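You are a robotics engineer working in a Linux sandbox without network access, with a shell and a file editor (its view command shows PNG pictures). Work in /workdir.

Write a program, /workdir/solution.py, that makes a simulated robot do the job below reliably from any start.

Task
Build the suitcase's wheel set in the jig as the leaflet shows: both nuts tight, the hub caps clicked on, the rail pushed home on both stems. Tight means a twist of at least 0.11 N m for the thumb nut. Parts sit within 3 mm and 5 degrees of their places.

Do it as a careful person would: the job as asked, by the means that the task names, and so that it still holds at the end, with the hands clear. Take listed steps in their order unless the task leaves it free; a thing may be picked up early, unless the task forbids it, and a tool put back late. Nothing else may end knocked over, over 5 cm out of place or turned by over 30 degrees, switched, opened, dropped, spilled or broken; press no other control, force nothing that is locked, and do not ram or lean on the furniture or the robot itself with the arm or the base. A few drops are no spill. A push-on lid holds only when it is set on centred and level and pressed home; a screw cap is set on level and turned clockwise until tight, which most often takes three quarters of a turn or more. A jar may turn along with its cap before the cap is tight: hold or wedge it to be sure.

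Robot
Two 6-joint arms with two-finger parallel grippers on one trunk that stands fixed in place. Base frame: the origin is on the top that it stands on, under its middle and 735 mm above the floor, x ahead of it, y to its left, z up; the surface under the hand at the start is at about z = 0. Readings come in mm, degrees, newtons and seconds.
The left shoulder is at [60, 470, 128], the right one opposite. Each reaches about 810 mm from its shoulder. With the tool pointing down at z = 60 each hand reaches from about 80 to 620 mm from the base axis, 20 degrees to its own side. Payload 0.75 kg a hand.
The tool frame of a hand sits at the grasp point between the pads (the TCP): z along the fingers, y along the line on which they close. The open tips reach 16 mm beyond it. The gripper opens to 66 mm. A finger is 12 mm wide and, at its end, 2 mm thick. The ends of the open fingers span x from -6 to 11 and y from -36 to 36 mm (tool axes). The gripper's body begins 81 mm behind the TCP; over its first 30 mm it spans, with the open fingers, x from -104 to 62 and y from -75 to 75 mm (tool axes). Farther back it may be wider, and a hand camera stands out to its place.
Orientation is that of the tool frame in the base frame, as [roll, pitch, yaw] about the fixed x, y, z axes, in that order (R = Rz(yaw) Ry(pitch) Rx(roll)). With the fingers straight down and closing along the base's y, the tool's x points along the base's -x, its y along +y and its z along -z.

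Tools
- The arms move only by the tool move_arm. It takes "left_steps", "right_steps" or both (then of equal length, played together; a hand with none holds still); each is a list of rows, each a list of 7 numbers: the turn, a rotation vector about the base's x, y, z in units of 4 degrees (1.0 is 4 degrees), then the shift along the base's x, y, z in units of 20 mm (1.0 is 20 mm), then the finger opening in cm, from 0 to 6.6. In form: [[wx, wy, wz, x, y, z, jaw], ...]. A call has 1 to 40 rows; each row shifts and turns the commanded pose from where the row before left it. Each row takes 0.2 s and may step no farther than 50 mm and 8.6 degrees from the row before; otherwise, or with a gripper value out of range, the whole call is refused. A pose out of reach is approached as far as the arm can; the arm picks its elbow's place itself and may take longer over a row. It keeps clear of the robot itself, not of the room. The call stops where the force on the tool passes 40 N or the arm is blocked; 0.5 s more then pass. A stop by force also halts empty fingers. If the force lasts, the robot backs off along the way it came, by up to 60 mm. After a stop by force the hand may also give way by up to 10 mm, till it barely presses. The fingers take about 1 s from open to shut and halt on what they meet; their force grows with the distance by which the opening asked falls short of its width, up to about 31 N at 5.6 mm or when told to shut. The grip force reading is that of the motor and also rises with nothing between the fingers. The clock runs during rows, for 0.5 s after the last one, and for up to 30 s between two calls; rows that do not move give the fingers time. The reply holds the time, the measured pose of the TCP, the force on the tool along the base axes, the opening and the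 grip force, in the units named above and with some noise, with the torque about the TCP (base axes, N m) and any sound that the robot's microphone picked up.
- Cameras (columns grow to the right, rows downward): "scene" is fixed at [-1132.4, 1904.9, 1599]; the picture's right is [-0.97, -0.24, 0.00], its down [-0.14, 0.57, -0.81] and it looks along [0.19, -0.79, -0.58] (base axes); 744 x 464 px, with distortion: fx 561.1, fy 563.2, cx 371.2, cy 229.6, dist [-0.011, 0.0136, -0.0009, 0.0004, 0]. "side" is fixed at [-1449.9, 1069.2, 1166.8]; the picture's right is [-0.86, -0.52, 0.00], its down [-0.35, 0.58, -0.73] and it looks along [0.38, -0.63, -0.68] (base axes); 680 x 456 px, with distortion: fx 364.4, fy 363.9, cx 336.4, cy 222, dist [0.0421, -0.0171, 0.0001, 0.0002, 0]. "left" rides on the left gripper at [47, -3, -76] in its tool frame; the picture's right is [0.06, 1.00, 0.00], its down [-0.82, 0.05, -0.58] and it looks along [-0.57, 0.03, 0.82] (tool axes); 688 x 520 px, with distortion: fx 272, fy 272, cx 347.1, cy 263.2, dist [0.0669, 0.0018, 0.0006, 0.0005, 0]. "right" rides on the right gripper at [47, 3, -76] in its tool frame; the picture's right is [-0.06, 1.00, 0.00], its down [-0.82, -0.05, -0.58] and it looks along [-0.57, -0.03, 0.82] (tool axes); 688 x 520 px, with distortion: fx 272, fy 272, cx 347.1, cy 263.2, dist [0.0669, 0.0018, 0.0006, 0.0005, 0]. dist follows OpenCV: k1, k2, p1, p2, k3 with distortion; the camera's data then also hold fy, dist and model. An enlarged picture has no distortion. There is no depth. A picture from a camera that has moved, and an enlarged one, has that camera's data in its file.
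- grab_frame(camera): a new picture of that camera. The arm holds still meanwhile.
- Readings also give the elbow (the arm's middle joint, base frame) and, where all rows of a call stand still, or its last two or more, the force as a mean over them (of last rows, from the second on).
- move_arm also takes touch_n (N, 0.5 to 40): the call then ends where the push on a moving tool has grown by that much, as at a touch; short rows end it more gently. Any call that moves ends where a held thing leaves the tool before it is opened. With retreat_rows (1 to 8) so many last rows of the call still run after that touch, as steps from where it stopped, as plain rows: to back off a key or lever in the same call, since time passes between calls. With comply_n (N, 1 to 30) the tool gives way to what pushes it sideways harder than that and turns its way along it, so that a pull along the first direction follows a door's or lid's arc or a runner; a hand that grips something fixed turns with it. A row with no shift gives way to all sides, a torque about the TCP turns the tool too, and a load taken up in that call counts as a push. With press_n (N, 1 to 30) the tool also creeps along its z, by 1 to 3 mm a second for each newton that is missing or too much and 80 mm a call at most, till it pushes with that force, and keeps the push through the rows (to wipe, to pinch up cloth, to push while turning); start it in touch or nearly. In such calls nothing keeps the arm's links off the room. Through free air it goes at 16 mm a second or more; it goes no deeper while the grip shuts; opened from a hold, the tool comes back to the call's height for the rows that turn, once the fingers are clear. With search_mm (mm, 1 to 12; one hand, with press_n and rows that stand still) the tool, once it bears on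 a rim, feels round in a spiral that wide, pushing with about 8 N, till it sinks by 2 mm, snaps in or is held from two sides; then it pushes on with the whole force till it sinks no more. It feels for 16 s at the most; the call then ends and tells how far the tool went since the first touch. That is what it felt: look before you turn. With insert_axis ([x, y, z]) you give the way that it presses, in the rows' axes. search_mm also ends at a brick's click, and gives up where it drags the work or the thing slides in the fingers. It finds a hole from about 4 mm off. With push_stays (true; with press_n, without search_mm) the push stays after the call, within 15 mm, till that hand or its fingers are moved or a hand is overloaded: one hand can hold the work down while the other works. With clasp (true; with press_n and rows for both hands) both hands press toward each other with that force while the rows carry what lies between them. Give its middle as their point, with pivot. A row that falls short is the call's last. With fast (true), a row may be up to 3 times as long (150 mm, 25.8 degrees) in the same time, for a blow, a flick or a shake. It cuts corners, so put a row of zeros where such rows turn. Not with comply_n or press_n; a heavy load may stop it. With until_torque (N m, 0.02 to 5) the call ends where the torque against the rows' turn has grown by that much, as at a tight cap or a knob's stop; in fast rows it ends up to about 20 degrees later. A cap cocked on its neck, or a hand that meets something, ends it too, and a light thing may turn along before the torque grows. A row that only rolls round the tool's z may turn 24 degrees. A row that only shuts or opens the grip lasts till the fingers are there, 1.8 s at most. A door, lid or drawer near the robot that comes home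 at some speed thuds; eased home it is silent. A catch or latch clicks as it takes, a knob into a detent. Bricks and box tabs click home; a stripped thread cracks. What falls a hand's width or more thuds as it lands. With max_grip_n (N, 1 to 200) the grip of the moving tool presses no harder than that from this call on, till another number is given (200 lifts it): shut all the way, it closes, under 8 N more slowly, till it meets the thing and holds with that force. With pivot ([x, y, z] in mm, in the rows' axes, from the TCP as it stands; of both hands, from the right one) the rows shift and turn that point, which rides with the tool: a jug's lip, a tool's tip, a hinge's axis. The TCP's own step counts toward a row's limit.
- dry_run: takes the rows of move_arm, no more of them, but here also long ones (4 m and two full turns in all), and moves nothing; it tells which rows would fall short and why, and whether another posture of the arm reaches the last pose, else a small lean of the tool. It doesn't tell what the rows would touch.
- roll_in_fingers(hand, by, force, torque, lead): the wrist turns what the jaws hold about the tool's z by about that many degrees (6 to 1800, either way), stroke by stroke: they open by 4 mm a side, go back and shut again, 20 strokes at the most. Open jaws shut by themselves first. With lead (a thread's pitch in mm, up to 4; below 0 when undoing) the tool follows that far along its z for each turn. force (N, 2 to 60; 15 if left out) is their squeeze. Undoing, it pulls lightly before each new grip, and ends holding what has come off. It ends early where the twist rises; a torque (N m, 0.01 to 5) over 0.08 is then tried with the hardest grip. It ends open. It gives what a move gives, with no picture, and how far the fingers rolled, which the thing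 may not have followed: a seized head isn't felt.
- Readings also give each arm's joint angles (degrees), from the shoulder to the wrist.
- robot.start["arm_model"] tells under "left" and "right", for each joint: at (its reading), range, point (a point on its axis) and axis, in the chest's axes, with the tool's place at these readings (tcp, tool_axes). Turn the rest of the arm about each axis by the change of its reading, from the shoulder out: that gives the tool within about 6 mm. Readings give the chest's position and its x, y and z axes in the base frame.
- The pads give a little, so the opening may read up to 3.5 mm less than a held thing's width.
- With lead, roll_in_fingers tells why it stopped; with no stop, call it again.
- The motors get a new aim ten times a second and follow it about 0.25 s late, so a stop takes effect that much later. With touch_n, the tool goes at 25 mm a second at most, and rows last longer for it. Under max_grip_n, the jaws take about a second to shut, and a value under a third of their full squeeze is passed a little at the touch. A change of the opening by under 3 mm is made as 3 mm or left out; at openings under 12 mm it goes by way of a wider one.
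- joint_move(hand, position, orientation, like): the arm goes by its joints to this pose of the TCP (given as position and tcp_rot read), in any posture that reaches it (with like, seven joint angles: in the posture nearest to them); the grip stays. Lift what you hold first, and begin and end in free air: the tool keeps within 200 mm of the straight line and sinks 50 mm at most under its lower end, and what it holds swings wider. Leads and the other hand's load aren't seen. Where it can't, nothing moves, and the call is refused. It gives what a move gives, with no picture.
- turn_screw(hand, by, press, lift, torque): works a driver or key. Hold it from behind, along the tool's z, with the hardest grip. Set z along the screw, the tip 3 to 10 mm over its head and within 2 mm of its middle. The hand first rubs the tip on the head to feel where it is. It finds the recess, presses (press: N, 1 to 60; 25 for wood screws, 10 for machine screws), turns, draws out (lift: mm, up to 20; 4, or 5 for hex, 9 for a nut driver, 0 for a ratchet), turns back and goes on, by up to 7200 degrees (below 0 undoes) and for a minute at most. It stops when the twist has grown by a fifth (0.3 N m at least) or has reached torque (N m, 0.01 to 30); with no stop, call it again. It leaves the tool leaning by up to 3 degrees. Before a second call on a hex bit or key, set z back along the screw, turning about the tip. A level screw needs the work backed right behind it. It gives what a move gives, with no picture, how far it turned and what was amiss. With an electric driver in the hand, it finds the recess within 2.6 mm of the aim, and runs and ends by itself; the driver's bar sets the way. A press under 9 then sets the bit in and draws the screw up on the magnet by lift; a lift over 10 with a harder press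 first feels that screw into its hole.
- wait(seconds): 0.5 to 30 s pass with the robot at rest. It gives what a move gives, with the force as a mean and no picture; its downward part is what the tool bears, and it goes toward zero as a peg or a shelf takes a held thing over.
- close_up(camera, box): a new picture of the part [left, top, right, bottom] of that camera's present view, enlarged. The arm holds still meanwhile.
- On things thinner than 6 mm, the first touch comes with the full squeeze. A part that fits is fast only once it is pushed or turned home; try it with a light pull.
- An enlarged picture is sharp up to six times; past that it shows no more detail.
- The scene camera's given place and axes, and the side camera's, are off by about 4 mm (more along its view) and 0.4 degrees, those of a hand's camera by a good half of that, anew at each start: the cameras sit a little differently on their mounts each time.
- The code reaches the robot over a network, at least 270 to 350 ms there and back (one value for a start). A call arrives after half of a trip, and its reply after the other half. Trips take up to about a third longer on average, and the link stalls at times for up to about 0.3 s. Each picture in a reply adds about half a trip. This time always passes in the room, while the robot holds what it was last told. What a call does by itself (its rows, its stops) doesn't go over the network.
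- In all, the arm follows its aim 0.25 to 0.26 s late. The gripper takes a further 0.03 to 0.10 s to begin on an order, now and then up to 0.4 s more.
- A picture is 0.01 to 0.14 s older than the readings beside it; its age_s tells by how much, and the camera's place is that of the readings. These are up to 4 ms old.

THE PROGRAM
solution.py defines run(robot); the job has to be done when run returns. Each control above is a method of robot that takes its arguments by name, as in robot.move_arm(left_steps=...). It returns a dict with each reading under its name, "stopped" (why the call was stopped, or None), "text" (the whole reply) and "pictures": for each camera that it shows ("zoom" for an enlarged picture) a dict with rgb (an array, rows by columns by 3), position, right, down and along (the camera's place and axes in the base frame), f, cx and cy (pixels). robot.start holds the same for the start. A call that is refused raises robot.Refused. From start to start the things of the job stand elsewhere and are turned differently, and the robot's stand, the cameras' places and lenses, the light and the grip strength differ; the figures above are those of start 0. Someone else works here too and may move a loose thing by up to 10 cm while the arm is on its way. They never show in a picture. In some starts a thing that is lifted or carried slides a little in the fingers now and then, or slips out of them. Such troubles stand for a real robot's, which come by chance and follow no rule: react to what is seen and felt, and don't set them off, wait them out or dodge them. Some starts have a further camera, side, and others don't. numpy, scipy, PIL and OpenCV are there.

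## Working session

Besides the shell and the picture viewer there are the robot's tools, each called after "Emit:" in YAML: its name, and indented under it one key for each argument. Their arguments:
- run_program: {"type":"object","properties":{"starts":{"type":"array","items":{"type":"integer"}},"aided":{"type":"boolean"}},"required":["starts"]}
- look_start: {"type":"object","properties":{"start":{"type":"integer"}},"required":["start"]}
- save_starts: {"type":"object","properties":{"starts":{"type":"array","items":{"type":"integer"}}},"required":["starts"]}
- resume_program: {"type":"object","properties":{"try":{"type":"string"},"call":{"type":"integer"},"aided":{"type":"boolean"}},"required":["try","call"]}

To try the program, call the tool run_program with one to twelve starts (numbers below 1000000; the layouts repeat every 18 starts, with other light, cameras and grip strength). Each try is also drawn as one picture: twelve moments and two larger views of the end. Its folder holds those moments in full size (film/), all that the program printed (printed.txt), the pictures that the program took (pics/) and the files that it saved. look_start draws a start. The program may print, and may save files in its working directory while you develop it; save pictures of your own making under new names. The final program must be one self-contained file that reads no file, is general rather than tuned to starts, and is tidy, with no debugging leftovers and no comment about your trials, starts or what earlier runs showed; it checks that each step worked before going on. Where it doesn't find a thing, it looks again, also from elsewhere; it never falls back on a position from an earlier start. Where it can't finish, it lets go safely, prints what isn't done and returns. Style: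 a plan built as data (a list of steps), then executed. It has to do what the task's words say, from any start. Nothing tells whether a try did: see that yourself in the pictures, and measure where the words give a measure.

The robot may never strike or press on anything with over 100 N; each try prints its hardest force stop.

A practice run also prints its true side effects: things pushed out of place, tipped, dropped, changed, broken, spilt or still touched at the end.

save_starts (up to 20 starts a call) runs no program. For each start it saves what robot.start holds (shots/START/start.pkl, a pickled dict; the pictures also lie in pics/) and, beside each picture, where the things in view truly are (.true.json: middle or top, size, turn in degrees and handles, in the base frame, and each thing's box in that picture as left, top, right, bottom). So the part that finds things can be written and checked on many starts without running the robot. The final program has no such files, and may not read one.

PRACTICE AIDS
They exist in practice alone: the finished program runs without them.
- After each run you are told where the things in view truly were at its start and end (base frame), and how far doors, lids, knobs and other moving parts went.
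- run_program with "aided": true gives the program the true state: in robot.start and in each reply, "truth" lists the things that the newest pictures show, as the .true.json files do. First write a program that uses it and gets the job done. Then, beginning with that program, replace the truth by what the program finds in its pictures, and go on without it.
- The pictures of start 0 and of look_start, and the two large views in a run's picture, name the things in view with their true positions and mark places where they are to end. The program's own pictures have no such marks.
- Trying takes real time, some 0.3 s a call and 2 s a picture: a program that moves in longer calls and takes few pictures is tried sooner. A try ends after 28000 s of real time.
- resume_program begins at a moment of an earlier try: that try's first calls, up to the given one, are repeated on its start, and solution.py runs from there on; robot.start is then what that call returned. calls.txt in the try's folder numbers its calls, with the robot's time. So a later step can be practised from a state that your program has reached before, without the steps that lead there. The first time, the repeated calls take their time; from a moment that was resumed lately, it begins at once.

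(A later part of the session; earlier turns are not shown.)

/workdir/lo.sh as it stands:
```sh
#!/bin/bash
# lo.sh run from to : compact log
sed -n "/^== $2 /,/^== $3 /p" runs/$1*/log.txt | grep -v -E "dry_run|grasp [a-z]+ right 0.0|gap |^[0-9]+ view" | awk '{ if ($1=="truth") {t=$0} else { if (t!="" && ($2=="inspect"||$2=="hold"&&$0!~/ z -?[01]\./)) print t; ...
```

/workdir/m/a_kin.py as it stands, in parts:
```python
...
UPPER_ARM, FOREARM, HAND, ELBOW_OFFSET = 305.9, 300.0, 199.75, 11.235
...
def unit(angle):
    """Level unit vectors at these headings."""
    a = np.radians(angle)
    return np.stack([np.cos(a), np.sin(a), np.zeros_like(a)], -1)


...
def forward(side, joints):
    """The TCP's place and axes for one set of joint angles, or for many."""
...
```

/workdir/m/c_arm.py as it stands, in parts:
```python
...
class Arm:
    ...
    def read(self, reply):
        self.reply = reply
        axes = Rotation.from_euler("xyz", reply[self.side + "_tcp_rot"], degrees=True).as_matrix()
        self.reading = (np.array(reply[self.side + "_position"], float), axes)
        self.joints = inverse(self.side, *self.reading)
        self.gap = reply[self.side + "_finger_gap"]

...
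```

```bash
cd /workdir; ./lo.sh 023 3 99 175
```

```text
== 3 lower wheel 1 (call 145, t 0, cpu 0)
149 sight wheel [140.28 -35.93] 0.52 0.24 1.00
154 at grasp [ 0.62 -0.34 0.75 -0.43 0.44 0.09]
155 SETBACK the wheel is not in the fingers
163 sight wheel [ 88.41 -91.21] 75.81 0.27 1.00
166 sight wheel [ 88.2 -91.07] 0.25 0.27 1.00
173 at grasp [ 0.06 -0.59 1.1 -0.44 0.5 0.22]
175 hold wheel [-0.59 -0. 19.54] z -0.04 ([-0.01 0.32] 0.23 1.00)
178 sight bearing [ 447.58 -194.36] 0.33 -0.03 1.00
    truth wheel[454,-193,39]z[33.0,45.0]t0 bearing[455,-194,7]z[0.0,13.0]t0 nut[464,-250,5]z[0.0,9.0]t0
181 hold wheel [-0.91 0.03 19.54] z 33.24 ([-0.03 0.06] 0.00 0.26 1.00)
185 engaged [0.92 0.74 1.26]
186 dipped [ 1.01 0.08 -3.39]
187 sunk 3 excess 0.09 off [ 0.37 -0.75 0.05 0.08 -0.15] e [-0. -0.25 -0.19 0.09 -0. -0.01] [2. 1. 3.] 50.20
188 pressed 6 0 excess -0.20 off [-0.02 -0.65 0.04 0.07 -0.05] e [-0.02 0.4 -0.37 0.04 0.39 -0.02] [-1. 0. 12.] 50.20
189 pressed 12 0 excess -0.58 off [ 0.08 -0.65 0.03 -0.04 0.04] e [-0.03 1.22 -0.17 0.08 0.23 -0.04] [-6. -4. 17.] 50.20
190 pressed 18 0 excess -0.88 off [-0.12 -0.73 0.04 0.07 0.05] e [ 0. 2.21 0.01 -0.02 0.39 0.04] [-4. -3. 22.] 50.20
191 pressed 24 0 excess -2.75 off [-0.03 -0.9 -0.26 0.04 0.25] e [ 0.07 2.89 0.41 -0.12 0.4 -0.15] [-2. -2. 26.] 50.20
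    truth wheel[455,-195,15]z[9.0,21.0]t0 bearing[454,-195,7]z[0.0,13.0]t0 nut[464,-250,5]z[0.0,9.0]t0
194 hold wheel [-0.88 0.1 19.54] z 6.99 ([1.63 0.03] 0.00 0.71 1.00)
195 bearing in wheel ([-1.77 1.33] 0.00 0.38)
    truth wheel[373,-245,101]z[95.0,108.0]t0
198 hold wheel [-2.51 -0.02 19.55] z 93.37 ([-0.07 0.04] 0.75 1.00)
206 engaged [ 0.11 -0.19 0.89]
207 dipped [-0.71 -0.83 -4.01]
208 sunk 62.00 excess 0.63 off [ 0.78 0.22 -0.06 0.16 -0.26] e [ 0.06 -0.15 -0.01 -0.1 -0.03 0.22] [1. 2. 3.] 50.20
209 sunk 48.00 excess -0.33 off [ 0.4 -0.12 -0.05 0.13 -0.29] e [ 0.05 -0.07 -0.12 -0.04 0.18 0.19] [2. 1. 3.] 50.20
210 sunk 34.00 excess -1.27 off [ 0.12 -0.47 -0.13 -0.01 -0.21] e [ 0.04 -0.18 -0.27 0.05 0.2 0.03] [0. 1. 3.] 50.20
211 sunk 21.00 excess 0.30 off [ 0.41 -0.5 -0.18 -0.04 -0.14] e [ 0.09 -0.1 -0.02 0.03 -0.19 0.03] [1. 1. 3.] 50.20
    truth wheel[374,-244,26]z[20.0,32.0]t0 nut[464,-250,5]z[0.0,9.0]t0
218 inspect bearing [-3.23 -1.47 7.43]
== 4 lower wheel 2 (call 219, t 403, cpu 2)
219 grasp bearing right 0.56 [50.72 14. 50.72]
222 sight bearing [452.76 10.43] 0.62 0.00 1.00
226 at grasp [ 2.13 1.94 6.85 0.02 0.81 -1.03]
226 SETBACK the fingers did not get down round the bearing
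228 grasp bearing right 0.56 [50.73 14. 50.73]
230 sight bearing [452.99 10.68] 0.34 0.03 1.00
238 at grasp [-0.06 0.51 2.79 -0.14 0.55 0.04]
240 hold bearing [ 3.96 -0. 22.38] z 0.13 ([-0.2 -0.06] 0.00 -0.08 1.00)
240 set down (180.00 -44.00 0.00) -3.08 [179.68 -45.58 22.66 74.27 13.96 -3.93]
250 sight wheel [220.97 39.13] 0.65 0.24 1.00
254 at grasp [ 1.19 -0.39 0.04 0.22 0.42 -0.16]
256 hold wheel [-0.04 0. 18.55] z 0.25 ([-0.24 -0.16] 0.00 0.14 1.00)
260 sight bearing [179.34 -43.26] 0.84 -0.09 1.00
    truth wheel[184,-44,36]z[30.0,42.0]t0 bearing[186,-44,7]z[0.0,13.0]t0
263 hold wheel [ 0.19 0.18 18.55] z 30.40 ([ 0.05 -0.03] 0.00 0.11 1.00)
267 engaged [-0.35 -0.04 -0.73]
268 dipped [-0.9 -1.82 -6.81]
269 sunk 3 excess -1.36 off [ 0.03 -0.38 -0.05 -0.17 -0.09] e [ 0.18 -0.31 -0.02 -0.16 -0.19 0.02] [1. 1. 3.] 50.90
270 pressed 6 0 excess 0.01 off [-0.04 -0.07 -0.06 -0.08 -0.13] e [ 0.16 0.43 -0.13 -0.15 0.17 -0.03] [ 0. -1. 12.] 50.90
271 pressed 12 0 excess -0.09 off [ 0.05 -0.07 -0.06 -0.07 -0.13] e [ 0.17 1.3 -0.1 -0.15 0.18 -0.02] [-1. -2. 23.] 50.90
272 pressed 18 0 excess -0.41 off [-0.03 0.03 -0.07 0.02 -0.16] e [ 0.15 2.2 0.11 -0.14 0.36 -0.05] [-0. -1. 26.] 50.90
273 pressed 24 0 excess -2.08 off [-0.23 -0.17 -0.08 -0.21 -0.21] e [ 0.09 2.84 0.46 -0.01 0.35 -0.18] [-1. -5. 26.] 50.90
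    truth wheel[186,-45,15]z[9.0,22.0]t0 bearing[186,-45,7]z[0.0,13.0]t0
276 hold wheel [ 0.2 0.13 18.55] z 7.37 ([0.41 1.34] 0.57 1.00)
277 bearing in wheel ([-2.59 -1.48] -0.07 0.31)
    truth wheel[374,-94,100]z[93.0,106.0]t1
280 hold wheel [-1.19 0.09 18.57] z 91.87 ([ 0.04 -0.05] 0.00 0.54 1.00)
284 engaged [-0.58 -1.05 -2.46]
285 dipped [ 0. -1.21 -4.4 ]
286 sunk 62.00 excess -0.92 off [ 0.35 -0.35 0.41 -0. -0.25] e [ 0.14 -0.24 -0.29 0.11 0.13 0.21] [2. 2. 3.] 50.90
287 sunk 48.00 excess -1.76 off [-0.18 -0.78 0.33 0.07 -0.28] e [ 0.15 -0.15 -0.56 0.1 0.47 0.11] [2. 3. 3.] 50.90
288 sunk 34.00 excess -3.45 off [-0.13 -0.71 0.25 -0.14 -0.1 ] e [ 0.17 -0.49 -0.43 0.1 0.29 0.01] [-1. -2. 2.] 50.90
289 sunk 21.00 excess -1.80 off [ 0.24 -0.3 0.2 -0.07 -0.22] e [ 0.16 -0.4 -0.24 0.17 0.16 -0.11] [1. 2. 2.] 50.90
    truth wheel[375,-93,26]z[20.0,32.0]t0
296 inspect bearing [-3.91 -0.03 10.14]
== 5 leg 1 (call 297, t 525, cpu 3)
301 sight leg [111.01 97.73] 0.75 0.17 0.96
309 at grasp [-0.63 0.1 -0.64 0.06 0.23 0.05]
311 hold leg [ 1.53 -0. 17.1 ] z 0.18 ([-0.45 0.56] 0.54 0.10 0.56)
    truth wheel[374,-244,26]z[20.0,32.0]t0 leg[341,-255,99]z[92.0,106.0]t0
314 hold leg [ 0.85 0.23 17.1 ] z 92.82 ([-0.25 -0.27] -0.28 0.08 0.73)
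319 engaged [-0.25 -0.45 0.78]
320 dipped [-0.24 -0.5 0.68]
    truth wheel[374,-244,26]z[20.0,32.0]t0 leg[340,-253,100]z[93.0,107.0]t0
324 hold leg [ 1.16 0.03 17.1 ] z 94.00 ([0.16 0.06] 0.12 0.07 0.69)
327 engaged [-0.21 0.33 0.89]
328 dipped [0.02 0.47 0.67]
    truth wheel[374,-244,26]z[20.0,32.0]t0 leg[339,-252,100]z[93.0,107.0]t1
332 hold leg [ 0.99 0.05 17.1 ] z 94.22 ([-0.13 -0.13] -0.12 0.04 0.77)
336 engaged [0.09 0.37 0.82]
337 dipped [0.11 0.37 0.62]
    truth wheel[375,-244,26]z[20.0,32.0]t0 leg[339,-253,100]z[93.0,107.0]t1
341 hold leg [ 1.14 -0.05 17.1 ] z 94.13 ([0.04 0.05] 0.08 0.04 0.75)
343 engaged [0.19 0.34 0.69]
344 dipped [0.39 0.19 0.48]
    truth wheel[375,-244,26]z[20.0,32.0]t0 leg[341,-253,99]z[93.0,106.0]t0
348 hold leg [ 1.09 -0.01 17.1 ] z 93.05 ([-0.03 0.06] -0.02 0.08 0.75)
350 engaged [ 0.06 -0.27 -2.61]
351 dipped [-0.72 -0.72 -6.59]
352 sunk 62.00 excess -0.89 off [-0.17 -0.06 0.11 -0.06 0.05] e [ 0.23 -0.42 -0.05 0.09 -0.17 0.06] [-0. 0. 4.] 22.40
353 sunk 48.00 excess -1.08 off [ 0.07 0.51 0.14 0.24 -0.11] e [ 0.28 -0.27 -0.1 -0.08 0.21 0.21] [3. 0. 4.] 22.40
354 sunk 34.00 excess 0.04 off [ 0.39 0.76 0.08 0.33 -0.21] e [ 0.29 -0.16 -0.11 -0.08 0.15 0.15] [2. 2. 4.] 22.40
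    truth wheel[374,-244,26]z[20.0,32.0]t0
361 inspect leg [2.65 1.37 0.1 ]
== 6 leg 2 (call 362, t 623, cpu 4)
362 grasp leg right 0.45 [9.76 8. 9.76]
365 sight leg [390.07 35.57] 0.82 0.15 1.00
370 at grasp [ 0.75 0.98 7.31 -0.05 0.81 -0.6 ]
370 SETBACK the fingers did not get down round the leg
372 grasp leg right 0.45 [9.77 8. 9.77]
374 sight leg [389.83 35.38] 0.31 0.15 0.98
383 at grasp [ 0.18 0.6 4.08 -0.08 0.98 0.44]
383 SETBACK the fingers did not get down round the leg
385 grasp leg right 0.45 [9.74 8. 9.74]
387 sight leg [390.06 35.28] 0.25 0.16 0.98
397 at grasp [-0.74 -1.62 -1.21 0.12 0.22 0.13]
399 hold leg [-0.12 0. 17.66] z 0.03 ([-0.45 -0.19] -1.56 0.03 0.85)
399 set down (252.00 16.00 0.00) -3.54 [251.14 14.11 17.48 68.44 7.36 -2.91]
407 sight leg [252.76 16.41] 1.16 0.14 0.96
416 at grasp [ 0.55 -0.56 -1.64 0.02 0.81 0.15]
418 hold leg [-1.28 0. 16.45] z 0.00 ([-0.21 -0.37] -1.12 0.06 0.65)
    truth leg[340,-103,98]z[91.0,105.0]t1 wheel[375,-93,26]z[20.0,32.0]t0
421 hold leg [-0.87 0.05 16.45] z 91.56 ([-0.19 -0.07] -0.28 0.10 0.83)
429 engaged [-0.12 0.38 0.78]
430 dipped [0.03 0.42 0.7 ]
    truth leg[342,-103,98]z[92.0,105.0]t0 wheel[375,-93,26]z[20.0,32.0]t0
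434 hold leg [-0.66 0.03 16.45] z 92.26 ([-0. -0.06] -0.01 0.10 0.77)
438 engaged [ 0.3 0.23 -0.56]
439 dipped [-0.59 -0.4 -7.22]
440 sunk 62.00 excess -2.49 off [ 0.24 -0.26 0.22 -0.21 -0.05] e [ 0.4 -0.46 -0.11 0.12 -0.04 0.39] [2. 3. 2.] 22.40
441 sunk 48.00 excess -1.32 off [-0.6 0.22 0.06 0.06] e [ 0.38 -0.27 -0.13 -0.1 0.05 0.29] [3. 3. 3.] 22.40
442 sunk 34.00 excess 0.23 off [ 0.46 0.06 -0. 0.07 -0.12] e [ 0.46 -0.22 -0.01 -0.01 -0.14 0.28] [2. 2. 4.] 22.40
    truth wheel[374,-93,26]z[20.0,32.0]t0
449 inspect leg [ 2.92 -0.42 -0.44]
== 7 upper wheel 1 (call 450, t 755, cpu 5)
450 grasp bearing left 0.50 [-57.2 0.]
454 sight bearing [267.77 147.62] 0.18 -0.03 1.00
459 at grasp [ 0.23 -0.56 0.44 -0.01 -0.47 -0.17]
461 hold bearing [ 0.78 0. 19.32] z -0.08 ([0.23 0.12] 0.00 -0.10 1.00)
461 set down (240.00 28.00 0.00) -3.59 [239.98 27.36 19.33 -67.84 -0.45 -0.18]
467 grasp wheel right 0.50 [43.51 0.]
471 sight wheel [460.45 -89.5] 0.61 0.37 1.00
478 at grasp [ 0.49 -0.51 -2.37 -0.23 0.6 -0.04]
480 hold wheel [ 0.73 0. 16.66] z -0.20 ([0.22 0.38] 0.34 1.00)
483 sight bearing [238.99 29.04] 1.21 -0.08 1.00
    truth bearing[245,28,7]z[0.0,13.0]t0 wheel[246,28,36]z[30.0,42.0]t0
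486 hold wheel [ 0.31 0.12 16.67] z 29.81 ([ 0. -0.02] 0.00 0.36 1.00)
491 engaged [ 0.1 -0.76 -1.82]
492 dipped [-0.61 -0.94 -4.36]
493 sunk 3 excess -3.29 off [-1.24 -1.83 -0.04 -0.27 0.3 ] e [ 0.25 -0.37 -0.55 0.11 0.01 0.22] [-1. -3. 6.] 50.20
494 pressed 6 0 excess -0.33 off [-1.22 -1.83 -0.25 -0.1 0.21] e [ 0.24 0.82 -0.81 0.14 0.33 -0.01] [ 0. 1. 16.] 50.20
495 pressed 12 0 excess -0.46 off [-1.2 -1.84 -0.26 -0.05 0.07] e [ 0.2 1.94 -0.86 0.26 0.5 -0.1 ] [-1. -1. 22.] 50.20
496 pressed 18 0 excess -0.55 off [-1.21 -1.83 -0.25 -0.01 0.17] e [ 0.24 2.99 -0.53 0.15 0.52 -0.02] [ -4. -11. 26.] 50.20
497 pressed 24 0 excess -0.53 off [-1.22 -1.83 -0.25 -0.1 0.21] e [ 0.24 3.97 -0.05 0.14 0.36 -0.01] [ -4. -12. 33.] 50.20
    truth bearing[244,24,7]z[0.0,13.0]t0 wheel[244,24,14]z[8.0,20.0]t0
500 hold wheel [ 0.33 0.11 16.67] z 8.06 ([-0.02 0.01] 0.33 1.00)
501 bearing in wheel ([-2.26 -1.35] 0.00 0.31)
    truth wheel[374,-244,26]z[20.0,32.0]t0 wheel[375,-247,96]z[89.0,102.0]t1 leg[342,-251,39]z[31.0,48.0]t2
504 hold wheel [ 0.32 0.13 16.67] z 89.95 ([0.07 0.05] 0.26 1.00)
507 engaged [-0.27 0.31 -1.04]
508 dipped [-1.81 -0.26 -7.87]
509 sunk 62.00 excess -2.85 off [-0.42 0.3 -0.07 0.06 0.2 ] e [ 0.45 -0.35 -0.19 -0.02 0.11 0.4 ] [1. 1. 4.] 50.20
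510 sunk 47.00 excess -1.73 off [-0.29 0.55 -0.14 0.11 0.07] e [ 0.42 -0.24 -0.11 0.02 0.07 0.28] [2. 2. 8.] 50.20
    truth wheel[374,-244,26]z[20.0,32.0]t0 wheel[380,-244,48]z[32.0,65.0]t21
517 inspect bearing [ 0.3 -0.3 5.08]
== 8 upper wheel 2 (call 518, t 870, cpu 6)
518 grasp bearing left 0.50 [-32.19 0.]
522 sight bearing [509.78 186.77] 0.16 -0.04 1.00
525 at grasp [-0.46 0.39 -0.97 0.05 0.26 -0.1 ]
527 hold bearing [-0.95 -0. 16.54] z 0.32 ([-0.36 0.41] -0.16 1.00)
527 set down (264.00 16.00 0.00) -3.00 [263.7 16.29 16.54 -65.8 0.14 0.06]
533 grasp wheel left 1.09 [-27.37 27. -27.37]
536 sight wheel [602.79 55.51] 0.10 0.22 1.00
539 at grasp [ 0.88 -0.53 4.27 0.35 -0.26 -0.16]
539 SETBACK the fingers did not get down round the wheel
541 grasp wheel right 0.50 [67.17 0.]
541 grasp wheel left 1.09 [-27.37 27. -27.37]
543 sight wheel [602.66 55.43] 0.15 0.20 1.00
550 at grasp [ 0.34 0.09 -0.48 0.19 0.35 0.21]
552 hold wheel [ 4.06 -0. 17.43] z 0.18 ([ 0.47 -0.07] 0.00 0.05 1.00)
552 set down (192.00 40.00 0.00) -2.64 [190.5 44.36 17.41 -72.93 -25.38 -7.79]
584 grasp wheel left 0.00 [-72.93 0.]
586 sight wheel [192.56 38.19] 1.40 0.32 1.00
589 at grasp [-1.23 0.24 -0.49 0.13 0.02 0.14]
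591 hold wheel [-0.58 0. 18.31] z 0.19 ([0.27 0.11] 0.26 1.00)
591 set down (192.00 40.00 0.00) -3.99 [191.57 40.43 18.31 -72.93 0.05 0.02]
622 grasp wheel left 0.00 [-72.9 0.]
624 sight wheel [192.52 39.77] 0.22 0.31 1.00
627 at grasp [-0.16 -0.06 0.03 -0.09 0.08 -0.05]
629 hold wheel [-0.11 0. 18.73] z 0.23 ([0.16 0.2] 0.26 1.00)
629 set down (192.00 40.00 0.00) -4.00 [191.81 39.88 18.73 -72.93 0.06 0.02]
634 SETBACK a wheel cannot be taken
636 grasp wheel right 0.50 [67.17 0.]
662 grasp wheel left 0.00 [-73.03 0.]
664 sight wheel [192.56 37.93] 1.45 0.31 1.00
674 at grasp [-0.85 2.41 -0.86 0.26 0.78 0.38]
676 hold wheel [-2.92 0. 18. ] z -0.07 ([0.33 0.23] 0.00 0.31 1.00)
676 set down (192.00 40.00 0.00) -4.00 [190.89 42.31 18.04 -72.93 0.82 0.25]
707 grasp wheel left 0.00 [-72.96 0.]
709 sight wheel [192.18 36.52] 1.32 0.31 1.00
718 at grasp [-0.18 -1.31 0.8 -0.34 -0.33 -0.07]
720 hold wheel [ 0.99 0. 19.19] z -0.05 ([ 0.32 -0.14] 0.00 0.30 1.00)
720 set down (192.00 40.00 0.00) -3.98 [191.95 39.26 19.2 -72.93 -0.22 -0.07]
751 grasp wheel left 0.00 [-73.08 0.]
753 sight wheel [191.43 38.12] 0.22 0.32 1.00
761 at grasp [ 0.82 -0.63 0.44 -0.31 0.12 -0.14]
763 hold wheel [-0.45 -0. 18.05] z 0.16 ([0.15 0.38] 0.00 0.31 1.00)
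763 set down (192.00 40.00 0.00) -3.99 [191.75 39.94 18.05 -72.93 0.35 0.11]
768 SETBACK a wheel cannot be taken
770 grasp wheel right 0.50 [67.17 0.]
796 grasp wheel left 0.00 [-72.97 0.]
798 sight wheel [192.78 35.96] 1.60 0.30 1.00
804 at grasp [ 0.05 -0.39 -0.15 -0.11 0.14 -0.25]
806 hold wheel [ 0.24 0. 18.75] z 0.19 ([0.12 0.38] 0.00 0.29 1.00)
806 set down (192.00 40.00 0.00) -3.98 [191.96 39.37 18.75 -72.93 0.06 0.02]
837 grasp wheel left 0.00 [-73.09 0.]
839 sight wheel [192.36 34.26] 3.08 0.30 1.00
849 at grasp [ 0.31 -1.35 -0.9 0. -0.07 0.11]
851 hold wheel [ 1.25 0. 17.82] z 0.23 ([0.24 0.02] 0.00 0.27 1.00)
851 set down (192.00 28.00 0.00) -3.98 [192.13 26.77 17.82 -73.37 0.06 0.02]
882 grasp wheel left 0.00 [-73.46 0.]
884 sight wheel [191.63 23.26] 2.20 0.33 1.00
894 at grasp [ 0.02 0.02 1.85 0.03 0.21 -0.15]
896 hold wheel [-0.35 -0. 20.05] z -0.10 ([0.15 0.22] 0.00 0.31 1.00)
896 set down (192.00 28.00 0.00) -3.98 [191.79 28. 20.05 -73.37 0.34 0.1 ]
901 SETBACK a wheel cannot be taken
903 grasp wheel right 0.52 [47.17 0.]
929 grasp wheel left 0.00 [-73.35 0.]
931 sight wheel [193.52 23.14] 1.71 0.30 1.00
937 at grasp [0.11 0.03 0.13 0.32 0.44 0.13]
939 hold wheel [-0.08 -0. 18.64] z 0.12 ([ 0.2 -0.04] 0.26 1.00)
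939 set down (192.00 28.00 0.00) -3.98 [191.82 27.95 18.64 -73.37 0.53 0.16]
970 grasp wheel left 0.00 [-73.31 0.]
972 sight wheel [194.96 21.59] 2.90 0.32 1.00
981 at grasp [-0.93 -1.74 5.63 -0.19 0.02 -0.22]
981 SETBACK the fingers did not get down round the wheel
FAILED HEEL else self.fetch(self.next_loose(kind))
                          ~~~~~~~~~~~~~~~~^^
  File "solution.py", line 1229, in fetch_wheel
    hold = self.fetch(self.next_loose(WHEEL))
  File "solution.py", line 1089, in fetch
    self.bring_in(thing)
    ~~~~~~~~~~~~~^^^^^^^
  File "solution.py", line 1079, in bring_in
    arm = self.pick(thing, upright=False)
  File "solution.py", line 1003, in pick
    self.close_on(arm, thing, grasp_pose(thing, *grasp))
    ~~~~~~~~~~~~~^^^^^^^^^^^^^^^^^^^^^^^^^^^^^^^^^^^^^^^
  File "solution.py", line 1016, in close_on
    raise Setback(f"the fingers did not get down round the {kind.name}")
<run_path>.Setback: the fingers did not get down round the wheel
```

```bash
cd /workdir; grep -h -i -E "sound|click|thud" runs/01[4-9]*/log.txt runs/02*/log.txt | cut -c1-140 | sort | uniq -c | sort -rn | head; cat mv.py; python mv.py 023 220 240 | cut -c1-170; python mv.py 023 366 372 | cut -c1-170
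```

```text
import sys,numpy as np
np.set_printoptions(precision=2,suppress=True,linewidth=200)
a,b=int(sys.argv[2]),int(sys.argv[3]); prev=None
for l in open(sys.argv[1]+'/moves.txt'):
    w=l.split(); n=int(w[1]); v=np.array(w[2:],float); q0,q,c,ways=v[:6],v[6:12],v[12:18],v[18:24]
    f=lambda x:' '.join(f'{t:6.2f}' for t in x)
    if a<=n<=b and prev is not None: print(n,'dc',f(np.clip(c-prev,-99,99)),'| dq',f(np.clip(q-q0,-99,99)),'| e',f(c-q))
    prev=cTraceback (most recent call last):
  File "/workdir/mv.py", line 4, in <module>
    for l in open(sys.argv[1]+'/moves.txt'):
             ~~~~^^^^^^^^^^^^^^^^^^^^^^^^^^
FileNotFoundError: [Errno 2] No such file or directory: '023/moves.txt'
Traceback (most recent call last):
  File "/workdir/mv.py", line 4, in <module>
    for l in open(sys.argv[1]+'/moves.txt'):
             ~~~~^^^^^^^^^^^^^^^^^^^^^^^^^^
FileNotFoundError: [Errno 2] No such file or directory: '023/moves.txt'
```

```bash
cd /workdir && python mv.py runs/023_start0 220 240; python mv.py runs/023_start0 363 370; python mv.py runs/023_start0 975 981; grep -h -E "^  #" runs/01[4-9]*/log.txt runs/02*/log.txt | sed 's/#[0-9]* //; s/[0-9.-]\+/N/g' | cut -c1-150 | sort | uniq -c | sort -rn | head -12
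```

```text
220 dc   0.00  -4.58  -5.20   0.00   7.63   0.00 | dq  -0.11  -2.29  -5.39   0.02   7.74  -0.29 | e  -0.06  -2.35  -1.05   0.13   0.44   0.09
221 dc  17.95  34.49 -40.80  -0.56  -5.36 -33.58 | dq  17.64  32.75 -41.48  -0.20  -5.00 -33.50 | e   0.24  -0.60  -0.37  -0.24   0.08   0.00
223 dc   0.00   5.86  -2.08   0.00  -4.91   0.28 | dq  -0.03   5.26  -0.63  -0.10  -5.21   0.05 | e   0.25   0.02  -1.93  -0.08   0.49   0.22
224 dc   0.00   1.50  -0.78   0.38  -1.15   0.05 | dq   0.08   1.73  -1.17   0.29  -0.85   0.26 | e   0.17  -0.21  -1.54   0.01   0.20   0.02
225 dc   0.00   0.00   0.00  -0.56   0.00   0.00 | dq   0.01   0.16  -0.22  -0.50  -0.03   0.05 | e   0.16  -0.38  -1.31  -0.04   0.22  -0.04
226 dc   0.00   0.43   0.00   0.00   0.00   0.00 | dq   0.00   0.11   0.03  -0.02  -0.44   0.03 | e   0.16  -0.05  -1.34  -0.02   0.66  -0.06
227 dc   0.00   0.00   0.00   0.00   0.00   0.00 | dq   0.01  -0.05   0.15  -0.01  -0.10   0.02 | e   0.15  -0.00  -1.49  -0.02   0.76  -0.08
228 dc   0.10  -8.01  -8.33   0.00  15.76   0.00 | dq   0.16  -7.81  -8.28  -0.02  15.90  -0.18 | e   0.09  -0.21  -1.53   0.00   0.61   0.10
229 dc  -0.36   0.52  10.85   0.57  -9.55   0.00 | dq  -0.17   0.49  10.95   0.68  -9.76   0.15 | e  -0.10  -0.17  -1.63  -0.12   0.83  -0.04
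231 dc   0.00   5.78  -1.94  -0.40  -4.97   0.00 | dq  -0.09   5.72  -2.00  -0.39  -4.08  -0.04 | e   0.00  -0.18  -1.48  -0.13  -0.05   0.04
232 dc   0.00   1.50  -0.79   0.00  -1.19   0.00 | dq   0.01   1.44  -0.58  -0.04  -1.36   0.08 | e  -0.00  -0.12  -1.68  -0.08   0.11  -0.04
233 dc   0.00   0.00   0.00   0.50  -0.65   0.00 | dq  -0.04   0.04  -0.06   0.20  -0.68  -0.11 | e   0.03  -0.15  -1.62   0.21   0.15   0.07
234 dc   0.00   0.00   0.00   0.00   0.62   0.00 | dq   0.01  -0.03   0.01   0.41  -0.10  -0.09 | e   0.02  -0.12  -1.63  -0.20   0.86   0.16
235 dc   0.00   0.00   0.00  -0.32   0.15   0.00 | dq  -0.00  -0.01   0.08  -0.60   0.14   0.09 | e   0.02  -0.12  -1.72   0.08   0.87   0.07
236 dc   0.00   0.00   0.00   0.42   0.15   0.00 | dq  -0.03   0.06  -0.10   0.54   0.03  -0.19 | e   0.05  -0.17  -1.62  -0.05   0.99   0.26
237 dc   0.00   0.00   0.00   0.00   0.15   0.00 | dq   0.00   0.01  -0.02  -0.01   0.52   0.09 | e   0.05  -0.18  -1.60  -0.03   0.62   0.17
238 dc   0.00   0.30   0.00   0.00   0.00   0.00 | dq  -0.01   0.50  -0.23   0.02   0.13  -0.01 | e   0.06  -0.38  -1.37  -0.05   0.50   0.18
239 dc   0.00   0.00   0.00   0.00   0.00   0.00 | dq  -0.02   0.06  -0.08   0.11  -0.08  -0.07 | e   0.08  -0.44  -1.28  -0.16   0.58   0.25
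363 dc   0.00  -4.40  -5.35   0.00   7.68   0.00 | dq  -0.21  -2.47  -5.10   0.20   7.74  -0.57 | e   0.28  -2.16  -1.36  -0.07   0.44   0.48
364 dc  25.26  44.41 -61.56  -6.56  13.18  29.66 | dq  25.41  42.30 -61.09  -6.38  13.39  29.78 | e   0.13  -0.05  -1.83  -0.25   0.23   0.37
366 dc  -0.45   1.75   7.71   0.00  -8.38   0.41 | dq  -0.44   1.35   7.38   0.00  -8.79   0.76 | e   0.09   0.25  -1.34  -0.22   0.58  -0.01
367 dc   0.00   0.62   0.04   0.00  -2.18   0.00 | dq   0.01   0.56   1.05  -0.13  -2.64   0.25 | e   0.07   0.31  -2.34  -0.10   1.04  -0.26
368 dc   0.00   0.00   0.00   0.00   0.15   0.00 | dq  -0.01   0.17  -0.27   0.02   0.24  -0.03 | e   0.08   0.14  -2.07  -0.12   0.95  -0.23
369 dc   0.00   0.00   0.00   0.00   0.15   0.00 | dq  -0.02   0.18  -0.02  -0.01   0.19  -0.08 | e   0.10  -0.04  -2.05  -0.11   0.91  -0.15
370 dc   0.00   0.04   0.00   0.00   0.00   0.00 | dq  -0.01   0.07  -0.16   0.01   0.09  -0.03 | e   0.11  -0.07  -1.89  -0.12   0.83  -0.12
975 dc   0.00   0.00   0.00   0.00   1.96   0.00 | dq  -0.07  -0.06   0.19  -0.00   0.97   0.11 | e  -0.02  -0.82   0.97  -0.02  -0.03  -0.36
976 dc   0.00   0.00   0.00   0.00  -0.81   0.00 | dq  -0.02   0.01   0.07  -0.00  -0.28  -0.12 | e  -0.00  -0.83   0.90  -0.02  -0.56  -0.24
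977 dc   0.00   0.00   0.00   0.41  -0.15   0.00 | dq  -0.06   0.06  -0.13   0.56  -0.03  -0.11 | e   0.06  -0.89   1.03  -0.17  -0.68  -0.14
978 dc   0.00   0.00   0.00  -0.25  -0.15   0.00 | dq  -0.00  -0.03   0.04  -0.45  -0.01   0.10 | e   0.06  -0.86   0.98   0.02  -0.82  -0.23
979 dc   0.00   0.00   0.00   0.41  -0.15   0.00 | dq   0.03   0.00   0.05   0.44  -0.15   0.03 | e   0.04  -0.86   0.93  -0.01  -0.82  -0.26
980 dc   0.00   0.00   0.00  -0.47   0.00   0.00 | dq   0.02   0.00  -0.04  -0.33   0.04  -0.13 | e   0.02  -0.86   0.97  -0.15  -0.85  -0.13
981 dc   0.00   1.09   0.00   0.00   0.00   0.00 | dq  -0.16   0.29   0.15  -0.00  -0.35  -0.15 | e   0.18  -0.06   0.82  -0.14  -0.50   0.02
    240   dry_run: right hand would fall short: row N, N, N (row N: the arm would meet the other arm; short by N mm and N degrees; no clear posture reaches th
     26   dry_run: every row is in reach
     10   dry_run: right hand would fall short: row N, N, N (row N: joint N at its end (N is at the shoulder); short by N mm and N degrees; no clear posture r
      2   move_arm: stopped in row N (right hand): the force on the tool passed its limit at N N (the readings are from after the stop); the commanded pose is
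      1   move_arm: right hand out of reach, approached as far as the arm can: row N (row N: the arm would meet the robot's body; short by N mm and N degrees)
```

```bash
cd /workdir && cat > lg2.py <<'EOF'
import sys,numpy as np,glob
exec(open('m/a_kin.py').read())
np.set_printoptions(precision=2,suppress=True,linewidth=200)
for side in ('right','left'):
    R=[]
    for r in sys.argv[1:]:
      for f in glob.glob(f'runs/{r}*/moves.txt'):
        for l in open(f):
            w=l.split()
            if w[0]==side and len(w)>=27: R.append(np.array(w[2:27],float))
    R=np.array(R); q0,q,c,ways,push=R[:,:6],R[:,6:12],R[:,12:18],R[:,18:24],R[:,24]
    p,ax=forward(side,q); free=(p[:,2]>85)&(push==0)
    xe=UPPER_ARM*np.sin(np.radians(q[:,1]+ELBOW_OFFSET))/300; xf=np.sin(np.radians(q[:,1]+q[:,2])); xh=np.sum(ax[:,:,2]*unit(q[:,0]),1)
    for j in range(6):
        for way in (1,-1):
            m=free&(ways[:,j]==way)&(abs(q-q0)[:,j]>1.5)
            A=np.column_stack([np.ones(len(q)),xe,xf-0.9,xh])[m]; y=(c-q)[m,j]
            if len(y)<8: continue
            x=least_squares(lambda x:np.append(A@x-y,0.3*x[1:]),np.zeros(4),loss='soft_l1',f_scale=0.2).x
            print(side,j+1,way,len(y),x,'rms',np.std(A@x-y).round(2),'plain',np.std(y).round(2),'mad',np.median(abs(A@x-y)).round(2))
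    print(np.percentile(np.column_stack([xe,xf,xh]),[5,50,95],axis=0).T)
EOF
python lg2.py 018 019 020 022 023
```

```text
right 1 1 22 [ 0.22 -0.04  0.13 -0.24] rms 0.16 plain 0.17 mad 0.1
right 1 -1 42 [-0.03 -0.21  0.7   0.77] rms 0.16 plain 0.2 mad 0.12
right 2 1 65 [-0.12 -0.04 -0.27  0.06] rms 0.27 plain 0.27 mad 0.11
right 2 -1 65 [-1.74 -1.11  0.69 -0.31] rms 0.31 plain 0.42 mad 0.12
right 3 1 71 [-0.02 -0.11  0.   -0.35] rms 0.52 plain 0.52 mad 0.18
right 3 -1 104 [-0.76 -0.95 -0.06 -0.59] rms 0.59 plain 0.65 mad 0.18
right 4 1 9 [ 0.54 -0.81 -0.08  0.57] rms 0.12 plain 0.22 mad 0.1
right 4 -1 13 [-0.14 -0.12 -0.27  0.28] rms 0.21 plain 0.22 mad 0.11
right 5 1 106 [ 0.33  0.37 -0.01  0.22] rms 0.39 plain 0.41 mad 0.16
right 5 -1 63 [-0.1   0.12 -0.17  0.43] rms 0.32 plain 0.32 mad 0.17
right 6 1 27 [ 0.06 -0.04  0.43  0.02] rms 0.27 plain 0.27 mad 0.15
right 6 -1 37 [-0.03 -0.22  0.55  0.46] rms 0.24 plain 0.27 mad 0.16
[[0.3  0.64 0.93]
 [0.83 0.94 1.  ]
 [0.04 0.06 0.29]]
left 1 1 8 [ 0.26 -0.2  -0.    0.04] rms 0.09 plain 0.12 mad 0.06
left 1 -1 12 [-0.14  0.07 -0.11 -0.22] rms 0.1 plain 0.11 mad 0.08
left 2 1 20 [-0.16 -0.32  0.05 -0.22] rms 0.31 plain 0.33 mad 0.16
left 2 -1 29 [-1.71 -1.76  0.03  0.58] rms 0.24 plain 0.51 mad 0.17
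left 3 1 19 [ 0.25 -0.14  0.04 -0.82] rms 0.35 plain 0.39 mad 0.26
left 3 -1 30 [-0.42 -0.15 -0.17  0.81] rms 0.45 plain 0.47 mad 0.19
left 5 1 35 [ 0.07  0.02  0.05 -0.99] rms 0.25 plain 0.3 mad 0.13
left 5 -1 14 [-0.23 -0.1  -0.06  0.23] rms 0.16 plain 0.17 mad 0.14
left 6 1 8 [-0.03  0.09  0.02  0.61] rms 0.09 plain 0.14 mad 0.07
left 6 -1 10 [-0.17  0.08 -0.    0.23] rms 0.19 plain 0.2 mad 0.12
[[ 0.44  0.64  0.94]
 [ 0.85  0.89  1.  ]
 [-0.    0.01  0.46]]
```

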